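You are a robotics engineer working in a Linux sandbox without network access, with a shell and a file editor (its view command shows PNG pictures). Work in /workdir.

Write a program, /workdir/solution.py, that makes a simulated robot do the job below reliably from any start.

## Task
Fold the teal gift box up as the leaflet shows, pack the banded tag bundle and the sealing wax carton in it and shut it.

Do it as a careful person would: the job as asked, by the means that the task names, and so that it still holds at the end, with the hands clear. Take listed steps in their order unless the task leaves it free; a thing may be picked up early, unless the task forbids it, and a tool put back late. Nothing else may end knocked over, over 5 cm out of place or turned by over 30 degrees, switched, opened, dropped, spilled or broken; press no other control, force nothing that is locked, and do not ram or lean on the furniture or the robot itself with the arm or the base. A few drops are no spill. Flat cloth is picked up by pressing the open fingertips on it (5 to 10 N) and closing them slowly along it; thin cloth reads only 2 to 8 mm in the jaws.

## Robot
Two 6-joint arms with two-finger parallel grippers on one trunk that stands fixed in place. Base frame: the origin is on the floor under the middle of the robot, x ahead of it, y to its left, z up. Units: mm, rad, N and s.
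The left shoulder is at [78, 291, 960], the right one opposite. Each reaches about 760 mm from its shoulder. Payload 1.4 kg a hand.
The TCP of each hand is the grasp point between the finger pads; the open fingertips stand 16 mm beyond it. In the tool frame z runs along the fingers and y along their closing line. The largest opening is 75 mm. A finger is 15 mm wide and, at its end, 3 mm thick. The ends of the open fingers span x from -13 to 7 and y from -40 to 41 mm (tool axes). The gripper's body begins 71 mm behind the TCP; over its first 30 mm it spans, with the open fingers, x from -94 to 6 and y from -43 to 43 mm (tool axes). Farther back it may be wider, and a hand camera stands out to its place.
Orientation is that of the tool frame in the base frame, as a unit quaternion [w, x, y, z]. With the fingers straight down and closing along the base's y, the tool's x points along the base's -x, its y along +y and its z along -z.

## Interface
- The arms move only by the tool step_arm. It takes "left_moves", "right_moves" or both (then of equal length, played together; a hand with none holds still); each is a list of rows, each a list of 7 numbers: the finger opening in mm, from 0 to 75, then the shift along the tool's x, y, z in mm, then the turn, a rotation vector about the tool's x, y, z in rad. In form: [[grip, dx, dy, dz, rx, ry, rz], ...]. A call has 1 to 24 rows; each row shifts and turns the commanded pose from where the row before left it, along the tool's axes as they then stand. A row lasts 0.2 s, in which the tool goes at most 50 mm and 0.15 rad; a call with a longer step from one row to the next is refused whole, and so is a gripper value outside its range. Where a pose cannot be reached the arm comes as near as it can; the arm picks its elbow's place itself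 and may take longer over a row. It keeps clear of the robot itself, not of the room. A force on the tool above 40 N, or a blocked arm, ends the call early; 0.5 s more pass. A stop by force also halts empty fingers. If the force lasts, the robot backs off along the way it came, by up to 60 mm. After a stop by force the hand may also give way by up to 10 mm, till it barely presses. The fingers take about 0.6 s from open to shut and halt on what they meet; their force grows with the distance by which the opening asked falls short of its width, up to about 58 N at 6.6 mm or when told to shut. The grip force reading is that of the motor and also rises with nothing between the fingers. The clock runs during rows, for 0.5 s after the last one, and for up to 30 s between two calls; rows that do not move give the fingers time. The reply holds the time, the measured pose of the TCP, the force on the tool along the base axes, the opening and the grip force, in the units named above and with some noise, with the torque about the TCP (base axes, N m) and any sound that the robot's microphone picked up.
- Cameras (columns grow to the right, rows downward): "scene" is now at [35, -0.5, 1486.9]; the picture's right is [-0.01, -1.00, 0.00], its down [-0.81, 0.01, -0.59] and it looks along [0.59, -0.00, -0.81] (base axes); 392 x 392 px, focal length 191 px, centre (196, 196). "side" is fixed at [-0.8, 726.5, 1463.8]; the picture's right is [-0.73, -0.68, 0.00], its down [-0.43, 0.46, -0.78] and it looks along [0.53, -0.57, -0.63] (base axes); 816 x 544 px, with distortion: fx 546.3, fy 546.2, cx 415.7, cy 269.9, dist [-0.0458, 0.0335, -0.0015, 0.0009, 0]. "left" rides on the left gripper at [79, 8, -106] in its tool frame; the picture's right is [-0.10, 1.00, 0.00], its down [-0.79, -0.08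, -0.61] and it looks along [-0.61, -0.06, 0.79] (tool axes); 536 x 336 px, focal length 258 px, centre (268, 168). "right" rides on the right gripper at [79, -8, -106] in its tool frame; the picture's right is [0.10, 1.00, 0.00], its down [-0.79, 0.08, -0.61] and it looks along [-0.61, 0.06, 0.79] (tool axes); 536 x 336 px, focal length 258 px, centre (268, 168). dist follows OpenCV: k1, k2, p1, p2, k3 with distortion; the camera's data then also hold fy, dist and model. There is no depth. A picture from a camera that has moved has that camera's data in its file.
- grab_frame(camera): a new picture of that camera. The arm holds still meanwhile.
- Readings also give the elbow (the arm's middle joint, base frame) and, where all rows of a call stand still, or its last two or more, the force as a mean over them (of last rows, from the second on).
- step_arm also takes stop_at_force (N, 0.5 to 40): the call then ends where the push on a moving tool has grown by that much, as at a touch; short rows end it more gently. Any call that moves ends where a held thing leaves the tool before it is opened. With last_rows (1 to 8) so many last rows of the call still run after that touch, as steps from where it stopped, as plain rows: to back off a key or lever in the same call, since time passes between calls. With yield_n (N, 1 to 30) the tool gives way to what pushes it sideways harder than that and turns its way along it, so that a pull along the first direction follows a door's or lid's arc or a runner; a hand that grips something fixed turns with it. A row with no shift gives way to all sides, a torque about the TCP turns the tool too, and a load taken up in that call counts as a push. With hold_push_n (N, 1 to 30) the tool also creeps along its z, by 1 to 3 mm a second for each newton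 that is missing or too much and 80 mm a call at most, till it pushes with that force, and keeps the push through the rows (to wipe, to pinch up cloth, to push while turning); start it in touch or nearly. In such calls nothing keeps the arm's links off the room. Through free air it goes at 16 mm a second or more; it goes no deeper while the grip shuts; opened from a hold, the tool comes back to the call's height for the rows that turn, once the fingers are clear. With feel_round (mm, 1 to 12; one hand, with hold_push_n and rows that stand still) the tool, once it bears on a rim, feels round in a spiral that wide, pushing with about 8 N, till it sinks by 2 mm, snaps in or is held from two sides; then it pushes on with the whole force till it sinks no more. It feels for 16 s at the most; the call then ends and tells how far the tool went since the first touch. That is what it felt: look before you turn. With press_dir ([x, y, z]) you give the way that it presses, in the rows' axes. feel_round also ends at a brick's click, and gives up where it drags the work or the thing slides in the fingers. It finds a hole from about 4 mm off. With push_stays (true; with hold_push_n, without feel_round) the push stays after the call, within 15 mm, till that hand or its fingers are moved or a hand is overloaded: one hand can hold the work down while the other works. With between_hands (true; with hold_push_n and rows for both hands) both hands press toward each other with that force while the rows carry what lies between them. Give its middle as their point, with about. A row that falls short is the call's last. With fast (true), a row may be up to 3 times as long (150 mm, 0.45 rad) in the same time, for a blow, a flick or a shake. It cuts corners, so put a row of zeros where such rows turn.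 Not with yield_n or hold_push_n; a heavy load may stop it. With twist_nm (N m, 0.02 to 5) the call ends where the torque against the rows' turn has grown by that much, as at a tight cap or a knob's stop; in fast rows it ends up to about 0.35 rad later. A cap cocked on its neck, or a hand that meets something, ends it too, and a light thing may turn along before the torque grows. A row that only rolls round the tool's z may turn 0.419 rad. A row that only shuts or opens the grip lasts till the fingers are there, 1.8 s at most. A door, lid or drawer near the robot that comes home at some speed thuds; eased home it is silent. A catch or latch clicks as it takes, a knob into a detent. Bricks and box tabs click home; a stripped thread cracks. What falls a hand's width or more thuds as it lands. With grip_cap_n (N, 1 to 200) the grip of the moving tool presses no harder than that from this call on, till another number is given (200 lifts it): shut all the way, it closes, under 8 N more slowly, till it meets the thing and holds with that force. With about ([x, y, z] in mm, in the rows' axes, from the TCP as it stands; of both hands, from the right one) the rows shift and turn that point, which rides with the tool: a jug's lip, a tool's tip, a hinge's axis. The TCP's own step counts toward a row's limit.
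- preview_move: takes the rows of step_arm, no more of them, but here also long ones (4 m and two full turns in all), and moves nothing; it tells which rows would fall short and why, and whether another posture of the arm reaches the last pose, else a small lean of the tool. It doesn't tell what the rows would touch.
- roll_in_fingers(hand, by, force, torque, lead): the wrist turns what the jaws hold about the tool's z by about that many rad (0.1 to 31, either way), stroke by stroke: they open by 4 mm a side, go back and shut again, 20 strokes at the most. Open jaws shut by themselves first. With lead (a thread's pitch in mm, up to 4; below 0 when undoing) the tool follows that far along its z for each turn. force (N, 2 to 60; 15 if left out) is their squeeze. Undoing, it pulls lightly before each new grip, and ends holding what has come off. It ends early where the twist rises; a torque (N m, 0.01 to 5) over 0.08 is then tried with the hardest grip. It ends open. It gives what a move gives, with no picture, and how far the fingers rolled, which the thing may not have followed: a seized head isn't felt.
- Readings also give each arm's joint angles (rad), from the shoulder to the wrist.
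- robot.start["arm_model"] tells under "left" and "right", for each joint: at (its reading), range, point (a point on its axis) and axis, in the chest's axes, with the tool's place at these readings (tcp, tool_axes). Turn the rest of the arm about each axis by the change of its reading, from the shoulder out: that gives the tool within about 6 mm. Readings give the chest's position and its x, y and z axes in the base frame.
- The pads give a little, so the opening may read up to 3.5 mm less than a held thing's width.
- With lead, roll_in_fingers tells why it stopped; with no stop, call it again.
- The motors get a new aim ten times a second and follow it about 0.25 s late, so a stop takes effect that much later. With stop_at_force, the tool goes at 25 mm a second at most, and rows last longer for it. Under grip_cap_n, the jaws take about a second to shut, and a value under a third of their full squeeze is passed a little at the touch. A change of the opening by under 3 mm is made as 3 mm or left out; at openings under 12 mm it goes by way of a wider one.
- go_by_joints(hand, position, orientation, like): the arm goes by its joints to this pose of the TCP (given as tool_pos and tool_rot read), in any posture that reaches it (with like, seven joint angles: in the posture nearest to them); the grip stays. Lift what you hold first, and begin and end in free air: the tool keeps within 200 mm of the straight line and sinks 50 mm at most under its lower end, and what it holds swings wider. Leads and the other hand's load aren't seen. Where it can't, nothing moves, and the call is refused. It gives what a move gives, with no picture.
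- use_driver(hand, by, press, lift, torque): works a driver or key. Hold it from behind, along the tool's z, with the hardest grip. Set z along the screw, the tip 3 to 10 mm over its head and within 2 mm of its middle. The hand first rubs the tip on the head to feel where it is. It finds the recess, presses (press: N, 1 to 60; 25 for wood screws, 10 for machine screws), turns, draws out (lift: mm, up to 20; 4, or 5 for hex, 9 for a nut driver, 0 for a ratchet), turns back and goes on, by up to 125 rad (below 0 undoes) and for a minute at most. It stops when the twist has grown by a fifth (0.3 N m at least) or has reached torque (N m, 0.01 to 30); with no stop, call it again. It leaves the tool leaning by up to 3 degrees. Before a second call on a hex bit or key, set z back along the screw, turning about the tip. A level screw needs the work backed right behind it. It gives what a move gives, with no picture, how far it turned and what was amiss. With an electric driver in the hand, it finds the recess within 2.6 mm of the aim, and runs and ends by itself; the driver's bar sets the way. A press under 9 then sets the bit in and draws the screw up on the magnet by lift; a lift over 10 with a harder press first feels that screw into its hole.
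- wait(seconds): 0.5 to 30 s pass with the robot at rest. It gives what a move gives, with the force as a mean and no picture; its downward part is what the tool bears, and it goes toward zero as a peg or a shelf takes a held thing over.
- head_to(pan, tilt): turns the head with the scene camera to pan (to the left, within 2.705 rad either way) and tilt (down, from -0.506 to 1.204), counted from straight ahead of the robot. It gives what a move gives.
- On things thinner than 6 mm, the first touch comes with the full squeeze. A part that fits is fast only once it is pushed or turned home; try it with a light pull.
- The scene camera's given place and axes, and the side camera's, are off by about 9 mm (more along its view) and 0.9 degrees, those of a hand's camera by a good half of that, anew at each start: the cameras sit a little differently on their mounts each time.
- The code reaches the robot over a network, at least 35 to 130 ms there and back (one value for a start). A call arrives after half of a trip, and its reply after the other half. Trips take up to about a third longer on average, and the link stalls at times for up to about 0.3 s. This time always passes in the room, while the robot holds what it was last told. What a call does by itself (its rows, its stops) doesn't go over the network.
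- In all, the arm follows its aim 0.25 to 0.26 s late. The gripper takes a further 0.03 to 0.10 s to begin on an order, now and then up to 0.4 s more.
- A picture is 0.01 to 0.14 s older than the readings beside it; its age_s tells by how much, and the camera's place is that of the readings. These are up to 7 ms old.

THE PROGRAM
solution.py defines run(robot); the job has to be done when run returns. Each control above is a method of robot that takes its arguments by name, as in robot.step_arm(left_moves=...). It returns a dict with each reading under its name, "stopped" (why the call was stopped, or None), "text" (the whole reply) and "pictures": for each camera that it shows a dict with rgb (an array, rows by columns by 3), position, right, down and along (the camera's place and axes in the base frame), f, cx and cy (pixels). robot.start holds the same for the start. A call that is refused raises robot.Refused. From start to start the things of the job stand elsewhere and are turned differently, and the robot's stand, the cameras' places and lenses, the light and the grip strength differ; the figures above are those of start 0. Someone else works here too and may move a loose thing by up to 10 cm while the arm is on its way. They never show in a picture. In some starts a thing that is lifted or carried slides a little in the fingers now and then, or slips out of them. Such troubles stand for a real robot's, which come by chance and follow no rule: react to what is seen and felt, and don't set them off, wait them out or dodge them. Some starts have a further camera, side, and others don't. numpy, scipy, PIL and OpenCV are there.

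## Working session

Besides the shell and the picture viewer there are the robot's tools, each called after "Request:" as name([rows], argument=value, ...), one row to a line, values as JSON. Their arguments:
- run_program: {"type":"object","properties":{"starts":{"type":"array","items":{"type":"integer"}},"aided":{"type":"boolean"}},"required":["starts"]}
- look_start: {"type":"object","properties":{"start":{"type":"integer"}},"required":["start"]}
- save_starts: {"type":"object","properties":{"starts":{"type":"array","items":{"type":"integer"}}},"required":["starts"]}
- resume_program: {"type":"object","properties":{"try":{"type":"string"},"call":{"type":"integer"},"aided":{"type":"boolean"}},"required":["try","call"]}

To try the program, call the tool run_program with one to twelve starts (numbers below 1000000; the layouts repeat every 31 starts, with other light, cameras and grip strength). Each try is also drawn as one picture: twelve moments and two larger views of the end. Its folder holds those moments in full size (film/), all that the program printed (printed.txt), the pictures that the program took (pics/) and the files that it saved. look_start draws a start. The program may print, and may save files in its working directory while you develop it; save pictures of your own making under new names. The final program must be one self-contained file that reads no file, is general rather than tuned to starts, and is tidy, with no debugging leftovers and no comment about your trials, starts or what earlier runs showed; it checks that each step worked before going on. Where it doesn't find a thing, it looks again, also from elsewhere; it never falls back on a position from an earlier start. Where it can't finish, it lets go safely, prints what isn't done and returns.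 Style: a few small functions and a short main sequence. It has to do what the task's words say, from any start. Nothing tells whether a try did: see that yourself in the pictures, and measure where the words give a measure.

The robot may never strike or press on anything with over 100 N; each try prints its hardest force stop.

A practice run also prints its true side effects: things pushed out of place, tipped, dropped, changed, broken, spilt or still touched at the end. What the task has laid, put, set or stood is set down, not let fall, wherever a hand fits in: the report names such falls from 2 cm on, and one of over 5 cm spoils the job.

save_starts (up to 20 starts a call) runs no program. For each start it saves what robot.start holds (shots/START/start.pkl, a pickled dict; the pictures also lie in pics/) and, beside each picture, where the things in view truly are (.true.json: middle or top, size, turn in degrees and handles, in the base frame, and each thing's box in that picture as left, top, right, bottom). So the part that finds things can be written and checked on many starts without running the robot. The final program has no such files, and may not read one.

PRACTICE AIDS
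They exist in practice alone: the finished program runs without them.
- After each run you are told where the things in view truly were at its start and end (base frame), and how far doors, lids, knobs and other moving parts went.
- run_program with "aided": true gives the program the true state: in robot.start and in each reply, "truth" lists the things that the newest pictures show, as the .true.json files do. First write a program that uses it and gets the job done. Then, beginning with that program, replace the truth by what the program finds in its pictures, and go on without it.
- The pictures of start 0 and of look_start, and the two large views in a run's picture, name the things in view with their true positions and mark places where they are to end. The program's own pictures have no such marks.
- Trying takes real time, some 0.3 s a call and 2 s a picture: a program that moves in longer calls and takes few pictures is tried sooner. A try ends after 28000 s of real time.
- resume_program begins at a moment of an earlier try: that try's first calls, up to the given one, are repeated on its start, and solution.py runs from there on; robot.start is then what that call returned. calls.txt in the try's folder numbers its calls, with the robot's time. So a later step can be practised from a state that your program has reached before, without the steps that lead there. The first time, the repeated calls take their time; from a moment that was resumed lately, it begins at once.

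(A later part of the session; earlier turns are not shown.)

```bash
cd /workdir; for s in 12 2 0 5 9 19; do echo "=== $s"; awk '/== fold top/{p=1} /== lock_front/{p=0} p' runs/051_start$s/log.txt | grep -a "==\|fold+\|grip e\|SHIFT\|  > fold\|W .*\(top\|inner\|front\)\|!" | sed 's/look [lr] //; s/ d\[[^]]*\]//; s/box\[.*//; s/^ *> fold_move l/>/; s/^[0-9]* [0-9]*s *//' | cut -c1-90 | awk '/^>/{printf "\n"} {printf "%s; ", $0}' ; echo; done
```

```text
=== 12
== fold top; 
> al0 pi0 fl1 le0 s0.13 c0.00 pair0.13; l grip e[-2 -0 -5] g69/8   ; l fold+free e[-1 3 1] g75/0   top=5 far=66 ffe=79 ; 
> al0 pi0 fl1 le0 s0.14 c0.00 pair0.14; l grip e[-1 -1 -5] g65/11   ; l fold+free e[0 2 -0] g75/0   top=13 inner=2 far=68 ; 60/64 E[-1 7 1] W inner:7/2 ffe:74/79 | ; 
> al0 pi0 fl1 le0 s0.14 c0.00 pair0.14; l grip e[-2 1 -6] g68/17   ; l fold+free e[-1 3 -1] g75/0   top=21 ; 62/65 E[-2 6 1] W top:15/21 inner:11/3 ffe:74/79 | ; 
> al0 pi0 fl1 le0 s0.14 c0.00 pair0.14; l grip e[-1 -1 -6] g67/13   ; l fold+free e[-0 3 0] g75/0   top=27 inner=3 ; 62/67 E[-2 5 1] W top:19/27 inner:15/3 ffe:74/79 | ; 
> al0 pi0 fl1 le0 s0.14 c0.00 pair0.14; l grip e[-1 1 -6] g53/5   top=34 inner=8; l fold+free e[-0 3 2] g75/0   top=46 ; 49/69  W top:28/46 inner:39/8 ffe:74/80 | ; 
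> al0 pi0 fl1 le0 s0.08 c0.06 pair0.08; l fold+more+free e[-0 2 -2] g74/0   top=79; 67/85 E[-2 11 1] W top:42/79 inner:46/9 ffe:74/80 | ; == fold front; 
> al0 pi0 fl1 le0 s0.14 c0.00 pair0.14; l grip e[-0 -0 -6] g62/8   top=88; l fold+free e[1 3 -0] g75/0   front=19 top=79; 66/115 E[-2 9 0] W front:43/19 top:39/79 inner:40/8 | ; 
=== 2
== fold top; 
> al0 pi10 fl1 le0 s0.11 c0.02 pair0.11; l grip e[-4 -3 -5] g66/9   ; l fold+free e[2 0 2] g75/0   top=4 inner=13; 
> al-15 pi0 fl1 le0 s0.12 c0.01 pair0.12; l grip e[1 -0 -5] g64/14   ; l fold+free e[1 0 1] g75/0   inner=28 ffe=61 ; 67/72 E[1 7 1] W top:11/5 inner:22/28 ffe:74/61 | ; 
> al-15 pi0 fl1 le0 s0.13 c0.01 pair0.13; l grip e[1 8 -4] g32/5   top=15 inner=57; l fold+free e[1 1 0] g75/0   top=34 inner=30 ffe=68; 67/73 E[2 7 1] W top:30/34 inner:35/30 ffe:74/68 | ; 
> al0 pi0 fl1 le0 s0.10 c0.04 pair0.10; l fold+more+free e[2 3 -2] g75/0   top=57 inner=32 ffe=72; 90/104 E[4 8 1] W top:40/57 inner:50/32 | ; == fold front; 
> al0 pi0 fl1 le0 s0.14 c0.00 pair0.14; l grip e[1 -1 -5] g60/8   top=63 ; l fold+free e[1 1 2] g75/0   front=18 top=57 inner=27 ; 74/82 E[4 8 1] W top:40/57 inner:50/27 | ; 
> al0 pi0 fl1 le0 s0.14 c0.00 pair0.14; l grip e[0 2 -5] g60/12   top=66; l fold+free e[0 1 1] g75/0   near=75 front=31 top=57 far=75; 107/125 E[2 9 1] W front:36/31 top:39/57 inner:41/28 | ; 
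> al0 pi0 fl1 le0 s0.06 c0.08 pair0.06; l grip e[-0 -1 -5] g61/9   inner=31; l fold+free e[1 1 1] g75/0   front=33; 113/130 E[2 9 1] W front:38/33 top:41/56 inner:40/30 | ; 
> al0 pi0 fl1 le0 s0.05 c0.08 pair0.05; l grip e[1 0 -5] g61/5   ; l fold+free e[1 1 -0] g75/0   front=35 far=73; 115/129 E[2 9 1] W front:39/35 top:42/56 inner:39/30 | ; 
=== 0
== fold top; 
> al0 pi10 fl1 le0 s0.11 c0.02 pair0.11; l grip e[-2 -2 -3] g67/14   ; l fold+free e[2 -0 1] g75/0   top=11 ffe=71 ; 67/70  W inner:5/0 | ; 
> al-15 pi0 fl1 le0 s0.12 c0.01 pair0.12; 71/77  W inner:5/0 | ; l grip e[-0 -0 -3] g66/15   ; l fold+free e[1 1 0] g75/0   top=18 ffe=68 ; 71/75 E[3 -5 0] W top:13/18 inner:8/1 ffe:74/68 | ; 
> al-15 pi0 fl1 le0 s0.13 c0.01 pair0.13; l grip e[-2 -0 -3] g66/16   ; l fold+free e[-1 1 0] g74/0   top=24 inner=2 ; 70/74  W top:17/24 inner:12/2 ffe:74/68 | ; 
> al0 pi0 fl1 le0 s0.13 c0.00 pair0.13; l grip e[0 -0 -3] g49/10   top=34 inner=7; l fold+free e[-0 1 1] g75/0   inner=19 ffe=74 far=76 ; 58/65 E[4 -6 -0] W top:27/34 inner:29/19 | ; 
> al0 pi0 fl1 le0 s0.14 c0.00 pair0.14;    !244 stopped: stopped in row 10 (left hand): the force on the tool passed its limit at ; l fold+more+free e[-3 18 -76] g26/0   top=87 inner=22 ; 49/62 E[4 -5 -1] W top:38/68 inner:55/19 | top=68 inner=19 ffe=72 ; == fold front; 
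> al0 pi0 fl1 le0 s0.14 c0.00 pair0.14; 93/110  W top:41/68 inner:48/19 | ; l grip e[1 -5 -3] g56/8   top=83; l fold+free e[-0 0 3] g75/0   front=19 top=68 inner=17 ffe=74; 75/122  W front:35/19 top:44/68 inner:50/17 | ; 
> al0 pi0 fl1 le0 s0.14 c0.00 pair0.14; l grip e[0 -4 -2] g61/9   front=21; l fold+free e[0 -0 3] g74/0   near=74 front=25 far=74; 75/96  W front:32/25 top:39/68 inner:40/18 | ; 
> al0 pi0 fl1 le0 s0.09 c0.05 pair0.09; l grip e[0 -1 -2] g60/3   front=28; l fold+free e[0 -1 3] g75/0   ; 112/138  W front:40/29 top:38/68 inner:37/18 | ; 
=== 5
== fold top; 
> al0 pi0 fl1 le0 s0.14 c0.00 pair0.14; l grip e[-2 -4 -3] g66/15   ; l fold+free e[-0 0 1] g75/0   top=4 far=65 ffe=78 ; 
> al0 pi0 fl1 le0 s0.14 c0.00 pair0.14; l grip e[-3 -5 -4] g65/8   ; l fold+free e[-1 -0 -0] g75/0   top=6 far=68 inner=9 ; 
> al0 pi0 fl1 le0 s0.14 c0.00 pair0.14; l grip e[-3 -3 -4] g66/15   ; l fold+free e[-1 0 1] g75/0   inner=22 ; 61/65 E[-9 8 1] W top:13/6 far:33/69 inner:15/22 ffe:72/79 | ; 
> al0 pi0 fl1 le0 s0.14 c0.00 pair0.14; l grip e[-2 -6 -4] g55/10   inner=24; l fold+free e[-1 1 -1] g75/0   top=9 far=70 inner=44 ; 59/65 E[-9 6 1] W top:24/9 far:32/70 inner:30/44 ffe:72/79 | ; 
> al0 pi0 fl1 le0 s0.14 c0.00 pair0.14; l fold+more+free e[-2 1 -1] g75/0   far=81 inner=87; 32/84 BAD E[-11 7 1] W top:36/10 far:32/81 inner:53/87 ffe:72/78 | ; 32/84 BAD E[-11 7 1] W top:36/10 far:32/81 inner:53/87 ffe:72/78 | ; == fold front; 
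> al0 pi0 fl1 le0 s0.13 c0.00 pair0.13; 62/69 E[-6 12 1] W top:38/10 inner:57/87 | ; l grip e[-2 -5 -4] g68/15   inner=89; l fold+free e[-1 0 -1] g75/0   near=78 front=18 inner=87; 112/124 E[-4 8 1] W top:35/9 inner:63/87 | ; 
> al0 pi0 fl1 le0 s0.14 c0.00 pair0.14; l grip e[-2 -1 -5] g62/10   ; l fold+free e[-2 1 -2] g75/0   near=74 front=31 far=78 inner=85 ; 112/119 E[-6 9 1] W top:35/9 inner:63/85 | ; 
> al0 pi0 fl1 le0 s0.14 c0.00 pair0.14; l grip e[-2 1 -5] g58/3   front=37; l fold+free e[-1 1 -1] g75/0   inner=81; 116/123 E[-5 10 1] W top:33/9 inner:60/81 | ; 
> al0 pi0 fl1 le0 s0.14 c0.00 pair0.14; l grip e[-3 -0 -5] g60/2   ; l fold+free e[-2 1 -1] g75/0   fbe=86 far=76; 119/125 E[-6 9 1] W top:33/9 inner:59/80 | ; 
> al0 pi0 fl1 le0 s0.13 c0.01 pair0.13; l grip e[-2 -0 -5] g60/1   front=40 ; l fold+free e[-2 1 -3] g75/0   inner=79; 115/124 E[-6 10 1] W top:32/9 inner:59/79 | ; 
> al0 pi0 fl1 le0 s0.12 c0.02 pair0.12; l grip e[-2 -0 -5] g60/1   ; l fold+free e[-2 1 -1] g75/0   ; 117/125 E[-6 9 1] W top:32/9 inner:59/79 | ; 
=== 9
== fold top; 
> al0 pi10 fl1 le0 s0.11 c0.02 pair0.11; l grip e[-4 -1 -6] g68/9   ; l fold+free e[1 -0 -0] g75/0   inner=16 top=3; 60/61 E[-8 0 0] W top:7/3 | ; 
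> al0 pi10 fl1 le0 s0.11 c0.02 pair0.11; l grip e[-6 1 -6] g69/14   ; l fold+free e[1 1 1] g74/0   inner=37; 62/66 E[-8 0 -0] W inner:27/37 top:16/5 | ; 
> al-15 pi0 fl1 le0 s0.13 c0.01 pair0.13; 66/70 E[-8 -1 -0] W inner:28/37 top:15/5 | ; l grip e[-3 9 -4] g37/6   inner=66 top=12; l fold+free e[1 0 1] g75/0   inner=38 top=42; 82/94 E[-8 0 0] W inner:42/38 top:38/42 | ; 
> al0 pi0 fl1 le0 s0.04 c0.10 pair0.04; l fold+more+free e[-0 1 -1] g75/0   inner=43 top=52; 86/97 E[-7 1 0] W inner:54/43 top:41/52 | ; == fold front; 
> al0 pi0 fl1 le0 s0.14 c0.00 pair0.14; l grip e[-0 -1 -6] g65/9   top=54 ;    !171 stopped: stopped in row 13 (left hand): the held thing left the tool; the commande; l fold+free e[-2 -7 -71] g50/1   inner=46 top=59 front=19 ; 101/117 E[-9 3 0] W inner:51/43 top:43/52 | inner=43 top=52 front=16 ; 
> al0 pi0 fl1 le0 s0.14 c0.00 pair0.14; 110/123 E[-8 4 1] W inner:49/43 top:45/52 | ; l grip e[-2 1 -5] g66/10   top=66; l fold+free e[-1 2 -0] g75/0   inner=36 top=52 front=33 far=77; 101/113 E[-9 1 0] W inner:44/36 top:43/52 | ; 
> al0 pi0 fl1 le0 s0.10 c0.04 pair0.10; l grip e[-2 4 -5] g59/2   inner=40 front=39; l fold+free e[-1 -0 -1] g75/0   top=48 front=36 near=74 far=73; 102/115 E[-8 2 0] W top:43/48 | ; 
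> al0 pi0 fl1 le0 s0.09 c0.05 pair0.09; l grip e[-1 2 -4] g61/1   front=38 ; l fold+free e[-1 1 -1] g75/0   inner=38; 106/116 E[-8 1 0] W top:43/49 | ; 
=== 19
== fold top; 
> al-15 pi0 fl1 le0 s0.12 c0.01 pair0.12; l grip e[3 0 -5] g67/14   ; l fold+free e[3 3 2] g75/0   top=13 ; 59/61  W top:8/13 inner:7/1 | ; 
> al0 pi0 fl1 le0 s0.13 c0.00 pair0.13; l grip e[2 -0 -5] g68/14   ;    !178 stopped: stopped in row 8 (left hand): the force on the tool passed its limit at 4; l fold+free e[2 -2 -71] g53/0   inner=2 ; 60/63  W inner:7/2 | ; 
> al-15 pi0 fl1 le0 s0.13 c0.01 pair0.13; l grip e[-5 -2 -6] g66/11   ; l fold+free e[-1 1 -1] g75/0   top=22 ffe=67 ; 61/63  W top:15/22 inner:12/2 ffe:72/67 | ; 
> al0 pi0 fl1 le0 s0.13 c0.00 pair0.13; l grip e[-6 -2 -6] g67/14   ; l fold+free e[-2 1 -1] g75/0   top=37; 55/59  W top:25/37 inner:19/3 ffe:72/67 | ; 
> al0 pi0 fl1 le0 s0.13 c0.00 pair0.13; l grip e[-1 -6 -6] g39/9   top=42 inner=5;    !199 stopped: stopped in row 8 (left hand): the held thing left the tool; the commanded; l fold+free e[-4 -3 -78] g22/1   front=2 top=78 inner=13 ffe=71 far=85; 43/67 E[-4 -9 -0] W top:25/39 inner:36/4 | front=0 top=39 inner=4 far=82 ; 
> al0 pi0 fl1 le0 s0.14 c0.00 pair0.14; 48/63  W top:21/39 inner:33/4 | ; l fold+more+free e[-3 1 -4] g75/0   top=59 ffe=69 ; 47/61  W top:26/59 inner:43/4 ffe:75/69 | ; 
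> al0 pi0 fl1 le0 s0.06 c0.08 pair0.06; l fold+more+free e[-4 0 -4] g75/0   top=84 ffe=72; 76/93  W top:39/84 inner:54/4 | ; == fold front; 
> al0 pi0 fl1 le0 s0.14 c0.00 pair0.14; l grip e[-3 -1 -5] g57/8   top=87 ; l fold+free e[-1 2 1] g75/0   near=76 front=19 top=84 far=77 ; 70/92 E[-7 5 -0] W nfe:64/68 top:39/84 inner:46/4 ffe:67/72 | ; 
> al0 pi0 fl1 le0 s0.14 c0.00 pair0.14; l grip e[-3 1 -5] g61/15   front=26; l fold+free e[-2 1 -0] g75/0   near=73 front=35 top=79 far=74; 95/112 E[-7 6 -0] W nfe:63/68 near:78/73 top:39/79 inner:43/4 ffe:67/72 | ; 
> al0 pi0 fl1 le0 s0.07 c0.07 pair0.07; l grip e[-3 -1 -5] g60/7   top=84 ; l fold+free e[-2 2 -0] g75/0   top=81; 91/108 E[-6 5 0] W nfe:63/68 near:77/72 top:40/81 inner:43/4 ffe:67/72 | ; 
> al0 pi0 fl1 le0 s0.07 c0.07 pair0.07; l grip e[-2 -0 -5] g61/7   front=37; l fold+free e[-0 2 1] g75/0   top=81; 92/111  W fbe:93/86 nfe:63/68 near:78/72 front:41/36 top:40/81 inner:40/3 | ; 
```

```bash
cd /workdir; for s in 9 2 5 19; do echo "=== $s"; awk '/== lock_front/{p=1} /MARK lock_front|TROUBLE/{if(p)print; p=0} p' runs/051_start$s/log.txt | grep -av "look.*E\[[^]]*\]  |\|look.*\]   |\|MARK str\|== \|> pinch_move.*pair0.[01][1-9]\| above+down e\| hold e" | sed 's/ d\[[^]]*\]//; s/^[0-9]* [0-9]*s *//; s/above+near+//' | cut -c1-130 | head -48; done
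```

```text
=== 9
  > roll_move r al-12 pi-10 fl0 s0.09 c0.03 pair0.07
  > pinch_move l si-1 al40 pi30 fl1 ti0 s0.06 c0.06 pair0.00
look l 88/97 E[-7 3 1] W top:43/49 | 
l grip e[-3 4 -5] g2/30   front=32 ffe=83 far=89 box[389 116 5]
look r 77/94 E[-6 2 -0] W front:37/32 | 
l grip e[0 -2 2] g5/3   nfe=76 front=30 near=84 box[394 116 6]
look r 78/96 E[-7 -1 -1] W nfe:71/84 front:35/28 near:74/89 | 
r push e[-0 7 10] g54/1  h[0 -3 1] nfe=88 top=46 front=72 ffe=86 far=74
r bear e[-3 22 17] g36/6  h[0 -2 0] inner=48 front=83 ffe=110 far=77
r roll e[-4 14 30] g10/29  h[0 -2 0] nfe=98 inner=35 top=57 front=91 ffe=125 far=84
r pinch e[-2 13 31] g0/42  h[0 -1 0] nfe=90 top=72 front=89 ffe=93 far=87
look r 83/102 E[-3 6 -0] W inner:49/44 top:45/52 near:76/82 | nfe=80 inner=44 top=52 front=50 near=82 ffe=80 far=81
MARK roll_over 
  > roll_move r al-12 pi-10 fl0 s0.10 c0.03 pair0.06
  > pinch_move l si-1 al40 pi30 fl1 ti0 s0.05 c0.09 pair0.00
look l 101/111 E[-6 3 0] W inner:48/44 top:45/52 | 
l grip e[-3 1 -3] g5/2   ffe=82 far=84 box[385 114 5]
look r 79/99 E[-5 7 0] W inner:48/43 top:46/52 | 
l grip e[-1 -1 1] g2/52   nfe=87 near=90 box[389 114 5]
look r 78/97 E[-6 7 0] W nfe:79/87 inner:48/43 top:46/52 near:82/90 | 
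r push e[-1 9 14] g54/0  h[1 -3 1] nfe=89 inner=40 top=45 front=86 ffe=98 far=79
r bear e[-7 12 -0] g36/2  h[1 -2 1] inner=63 top=67 front=83 ffe=89 far=89
r roll e[-7 4 -7] g17/33  h[1 -2 1] inner=99 top=71 front=89
r pinch e[-2 6 -5] g9/54  h[4 -2 1] inner=104 top=76 front=90 box[395 116 7]
look r 74/77 E[-2 5 -0] W inner:95/102 top:85/77 | inner=102
MARK roll_over 
  > click_move l fl0 pi0 le0 s0.13 c0.00 pair0.13
   SURPRISE {'ffe': 75, 'nfe': 78}
look l 57/93  W nfe:78/90 inner:95/102 top:87/77 ffe:75/90 | 
   !254 heard: click, click
l above+press+free e[-1 2 -4] g36/0   inner=90 top=89
look l 56/92  W nfe:79/90 inner:95/90 ffe:75/90 | 
MARK lock_front 
=== 2
  > pinch_move l si-1 al0 pi0 fl1 ti0 s0.13 c0.00 pair0.00
SHIFT [433 130 -14] -> [403 90 -14] 
look l 91/103 E[3 8 1] W top:44/56 inner:40/30 | 
l grip e[2 1 -2] g2/32   near=81
look l 97/110 E[5 7 1] W top:43/56 inner:39/30 | box[393 84 -15]
  > roll_move r al0 pi0 fl0 s0.13 c0.00 pair0.09
  > pinch_move l si-1 al40 pi30 fl1 ti0 s0.08 c0.06 pair0.00
look l 95/110 E[5 8 2] W top:43/56 inner:40/30 | 
l grip e[-4 -0 -3] g3/27   front=29 far=88 ffe=82 box[389 84 -15]
look r 113/125 E[6 8 2] W front:35/29 top:46/56 inner:39/30 | 
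l grip e[3 -2 1] g3/33   near=89 nfe=82 front=26 box[397 82 -15]
look r 115/132 E[2 5 1] W near:80/89 nfe:73/82 front:33/26 top:46/56 inner:39/30 | 
r push e[1 8 13] g54/1  h[1 -3 0] near=90 nfe=89 front=74 top=51 far=75 ffe=88
r bear e[2 24 17] g37/10  h[1 -2 -0] front=85 top=53 far=79 inner=37 ffe=110
r roll e[0 16 30] g16/27  h[1 -2 -0] nfe=97 front=91 top=66 far=92 ffe=120
   !234 stopped: stopped in row 3 (right hand): the held thing left the tool; the commanded pose 
r pinch e[0 12 35] g0/40  h[2 -2 2] nfe=90 front=88 top=64 far=87 inner=33 ffe=89
look r 90/127 E[5 8 0] W near:76/82 front:54/49 top:41/57 inner:44/33 | near=82 nfe=80 front=49 top=57 far=82 ffe=80
MARK roll_over 
  > roll_move r al0 pi0 fl0 s0.13 c0.00 pair0.07
  > pinch_move l si-1 al40 pi30 fl1 ti0 s0.05 c0.09 pair0.00
look l 81/102 E[3 8 1] W top:41/57 inner:45/33 | 
l grip e[-5 -1 -6] g2/46   front=48 far=89 ffe=86 box[392 83 -14]
look r 100/129 E[7 8 1] W front:52/48 top:42/57 inner:43/32 | 
l grip e[0 -4 -1] g4/2   near=86 nfe=83 box[400 82 -13]
look r 101/132 E[7 10 1] W near:82/90 nfe:79/87 top:43/57 inner:43/32 | 
r push e[1 13 22] g54/0  h[0 -3 0] nfe=90 front=86 top=50 far=79 inner=30 ffe=98
r bear e[1 29 35] g35/0  h[1 -2 0] front=91 top=87 far=89 inner=24 ffe=93
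r roll e[4 25 23] g0/20  h[1 -2 0] front=87 inner=42 ffe=89
r pinch e[4 29 9] g0/19  h[1 -2 0] inner=53
look r 114/128 E[5 9 1] W near:76/82 top:46/57 inner:42/33 | near=82 nfe=77 front=40 top=57 far=81 inner=33 ffe=76 box[395 77 -15]
MARK roll_over 
  > roll_move r al0 pi0 fl0 s0.14 c0.00 pair0.07
  > pinch_move l si-1 al40 pi30 fl1 ti0 s0.05 c0.09 pair0.00
look l 90/100 E[3 9 1] W top:47/57 inner:42/33 | 
l grip e[-3 -0 -5] g4/2   far=84 ffe=80 box[389 79 -15]
look r 112/121 E[6 9 1] W top:50/57 inner:38/33 | 
l grip e[-1 -4 0] g10/1   box[396 77 -15]
look r 117/124 E[3 9 1] W near:81/90 nfe:76/86 top:51/57 | 
r push e[5 15 26] g53/0  h[1 -3 0] nfe=89 front=76 top=52 far=78 inner=30 ffe=86
r bear e[4 40 37] g34/0  h[1 -3 0] front=90 top=63 far=86 ffe=110
r roll e[6 31 6] g0/29  h[1 -2 0] front=88 top=91 far=90 inner=53 ffe=90
r pinch e[3 29 7] g0/29  h[1 -2 0] 
look r 110/120 E[3 8 1] W nfe:72/77 top:45/57 inner:42/33 | near=82 nfe=77 front=40 top=57 far=80 inner=33 ffe=75 box[394 72 -17]
MARK roll_over 
  > roll_move r al0 pi0 fl0 s0.14 c0.00 pair0.07
  > pinch_move l si-1 al40 pi30 fl1 ti0 s0.05 c0.09 pair0.00
look l 95/107 E[3 9 1] W top:45/57 inner:42/33 | 
=== 5
  > pinch_move l si-1 al0 pi0 fl1 ti0 s0.13 c0.00 pair0.00
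SHIFT [396 239 -15] -> [396 159 3] 
look l 91/116 E[-6 11 1] W top:31/9 inner:58/79 | 
l grip e[0 0 -0] g2/36   near=81 nfe=75
look l 88/119 E[-5 10 1] W top:30/9 inner:56/79 | front=37 box[399 147 2]
  > roll_move r al-12 pi-20 fl0 s0.06 c0.05 pair0.05
  > pinch_move l si-1 al40 pi30 fl1 ti0 s0.08 c0.06 pair0.00
look l 77/81 E[-4 11 1] W top:30/9 inner:56/79 | 
l grip e[-7 -0 -8] g3/31   far=89 ffe=87 box[393 147 2]
look r 74/95 E[0 13 2] W top:30/9 inner:57/79 | 
l grip e[-3 -1 0] g10/0   front=35 box[402 148 2]
look r 75/79 E[-1 11 2] W near:81/90 nfe:73/85 top:29/9 inner:57/79 | 
r push e[1 13 14] g55/1  h[1 -3 0] nfe=90 front=88 far=78 ffe=89
r bear e[-4 20 13] g36/4  h[2 -2 0] front=90 far=82 inner=90 ffe=106
r roll e[-4 10 32] g13/30  h[2 -2 0] nfe=110 top=3 far=84 inner=100
r pinch e[-4 8 29] g5/58  h[1 -1 -0] nfe=90 top=11 far=90 inner=140 ffe=90
look r 66/94 E[2 15 2] W near:90/82 nfe:91/81 front:94/51 top:85/2 inner:95/87 ffe:90/80 | near=82 nfe=81 front=51 top=2 far=81 in
MARK roll_over 
  > click_move l fl0 pi0 le0 s0.14 c0.00 pair0.14
look l 45/102 BAD E[2 15 2] W near:90/82 nfe:91/81 front:94/51 top:85/2 inner:95/87 ffe:90/80 | 
   SURPRISE {'nfe': 81}
look l 56/88 E[-5 11 2] W front:93/51 top:85/2 inner:95/87 | 
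l above+press+free e[-2 -0 -3] g36/0   near=80 nfe=73 front=38 ffe=78 box[393 123 1]
look l 28/87 BAD E[2 37 4] W near:84/80 nfe:79/73 front:93/38 top:85/2 inner:95/87 | 
look l 55/81 E[-3 9 2] W front:93/38 top:86/2 inner:95/87 | 
  > click_move l fl0 pi0 le0 s0.14 c0.00 pair0.14
l above+press+harder+free e[-4 -2 -3] g36/0   nfe=72 front=34 far=79 box[384 111 0]
look l 55/85 E[-1 13 2] W front:92/34 top:86/2 inner:95/88 | 
  > click_move l fl0 pi0 le0 s0.14 c0.00 pair0.14
l above+press+harder+free e[-3 -2 -3] g36/0   front=22 box[378 107 -2]
look l 51/87 E[-0 12 2] W front:92/22 top:86/1 inner:95/86 | 
  > click_move l fl0 pi0 le0 s0.14 c0.00 pair0.14
l above+press+harder+free e[-3 -2 -2] g36/0   nfe=67 inner=82
look l 48/91 E[-0 10 1] W front:91/20 top:86/1 inner:95/82 | 
TROUBLE the inner wall's tabs do not click home 
=== 19
  > roll_move r al12 pi-40 fl0 s0.01 c0.09 pair0.03
  > pinch_move l si1 al40 pi0 fl1 ti0 s0.12 c0.00 pair0.00
look l 101/106  W front:42/36 top:40/81 inner:39/3 | 
l grip e[-0 -2 -0] g6/2   nfe=74 near=82 front=34 box[453 204 2]
look r 64/80 E[-6 2 0] W nfe:64/72 front:37/32 top:45/81 inner:40/3 ffe:68/72 | 
l grip e[-4 -2 -6] g5/1   front=32 ffe=75 far=84 box[440 203 2]
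look r 52/68  W nfe:64/71 front:37/31 top:45/81 inner:40/3 ffe:68/83 far:72/89 | 
r push e[2 18 34] g54/0  h[-1 -3 0] near=74 front=47 top=89 ffe=86
r bear e[14 14 25] g35/0  h[-2 -3 -0] nfe=93 near=88 front=44 top=110
r roll e[2 5 -5] g0/22  h[-2 -3 -0] nfe=99 near=82 front=0 top=157 inner=9 ffe=102
r pinch e[3 3 2] g0/22  h[-2 -1 -0] nfe=97 near=79 front=7 top=148 ffe=98
look r 55/76  W nfe:78/68 front:24/12 top:50/91 inner:58/4 ffe:78/72 far:76/82 | nfe=68 front=12 top=91 inner=4 ffe=72 far=82
MARK roll_over 
  > roll_move r al0 pi-40 fl0 s0.03 c0.08 pair0.04
  > pinch_move l si1 al40 pi-10 fl1 ti0 s0.06 c0.06 pair0.00
look l 97/101  W nfe:78/68 front:22/12 top:51/91 inner:56/4 ffe:78/72 | 
l grip e[0 0 2] g6/0   near=82 box[449 203 2]
look r 48/70  W nfe:78/68 front:20/12 top:40/90 inner:65/4 ffe:78/72 | 
l grip e[-5 -1 -6] g2/36   fbe=80 front=10 far=89 box[440 201 2]
look r 43/67  W fbe:86/80 nfe:78/68 front:20/10 top:40/90 inner:65/4 ffe:79/72 far:83/89 | 
r push e[-2 22 34] g54/0  h[-1 -3 0] front=9
r bear e[-2 23 14] g35/0  h[-1 -2 0] front=-0 top=103
r roll e[-1 15 -1] g0/29  h[-2 -2 -0] nfe=72 top=119 inner=6
r pinch e[3 6 -3] g0/29  h[-1 -2 0] nfe=68 front=7 top=91 inner=4
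look r 38/56 E[-3 16 2] W fbe:86/80 nfe:78/68 near:76/80 front:64/11 inner:59/1 ffe:80/72 far:72/82 | front=11 top=55 inner=1 far=
MARK roll_over 
  > roll_move r al0 pi-40 fl0 s0.03 c0.08 pair0.03
  > pinch_move l si1 al40 pi-10 fl1 ti0 s0.06 c0.06 pair0.00
look l 79/99 E[-3 7 1] W nfe:78/68 front:64/11 inner:59/1 ffe:79/72 far:77/82 | 
l grip e[-4 1 -1] g6/2   
look r 35/69 E[-3 9 1] W nfe:78/68 front:65/11 inner:58/1 ffe:79/72 far:77/81 | 
l grip e[-0 -2 4] g2/36   front=7 far=90
look r 36/61 E[-7 14 0] W nfe:78/68 front:66/7 inner:58/1 ffe:79/72 far:78/90 | 
r push e[-1 23 34] g54/0  h[-2 0 0] front=4 top=73 inner=4
r bear e[-15 2 -17] g36/0  h[-2 1 0] nfe=70 near=80 front=2 top=55 inner=1 far=91
r roll e[-8 1 -16] g6/32  h[-4 1 -0] nfe=92 front=6 box[437 196 3]
r pinch e[-14 -3 -2] g0/52  h[-7 4 2] back=5 nfe=94 front=4 box[432 199 1]
look r 49/73 E[-2 13 1] W nfe:78/68 near:76/80 front:65/11 inner:58/1 ffe:64/72 far:69/82 | back=-0 nfe=68 front=11 far=82
MARK roll_over 
  > roll_move r al0 pi-40 fl0 s0.03 c0.08 pair0.04
  > pinch_move l si1 al40 pi-10 fl1 ti0 s0.08 c0.05 pair0.00
look l 87/105 E[-4 6 1] W nfe:78/68 front:64/11 inner:58/1 ffe:64/72 far:76/82 | 
l grip e[-0 1 1] g2/43   near=89 front=8
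look r 48/76 E[-3 9 1] W nfe:78/68 front:66/11 inner:58/1 ffe:63/72 far:76/81 | 
l grip e[-1 -1 -4] g2/30   fbe=16 far=89
look r 47/72 E[-5 11 -0] W fbe:81/16 nfe:78/68 front:68/10 inner:57/1 ffe:62/72 far:76/89 | 
r push e[0 24 35] g54/0  h[-1 -3 0] front=8 top=73 inner=4
r bear e[-15 2 -18] g34/0  h[-2 -3 0] front=2 top=55 inner=1
```

```bash
cd /workdir; wc -l src/*.py
```

```text
  198 src/a_geo.py
   89 src/b_box.py
  302 src/c_see.py
  297 src/d_move.py
   99 src/e_find.py
  277 src/f_plan.py
  180 src/g_fold.py
  106 src/h_front.py
  194 src/i_pack.py
  150 src/j_shut.py
   94 src/k_main.py
 1986 total
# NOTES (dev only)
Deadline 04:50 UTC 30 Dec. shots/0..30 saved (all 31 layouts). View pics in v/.
```

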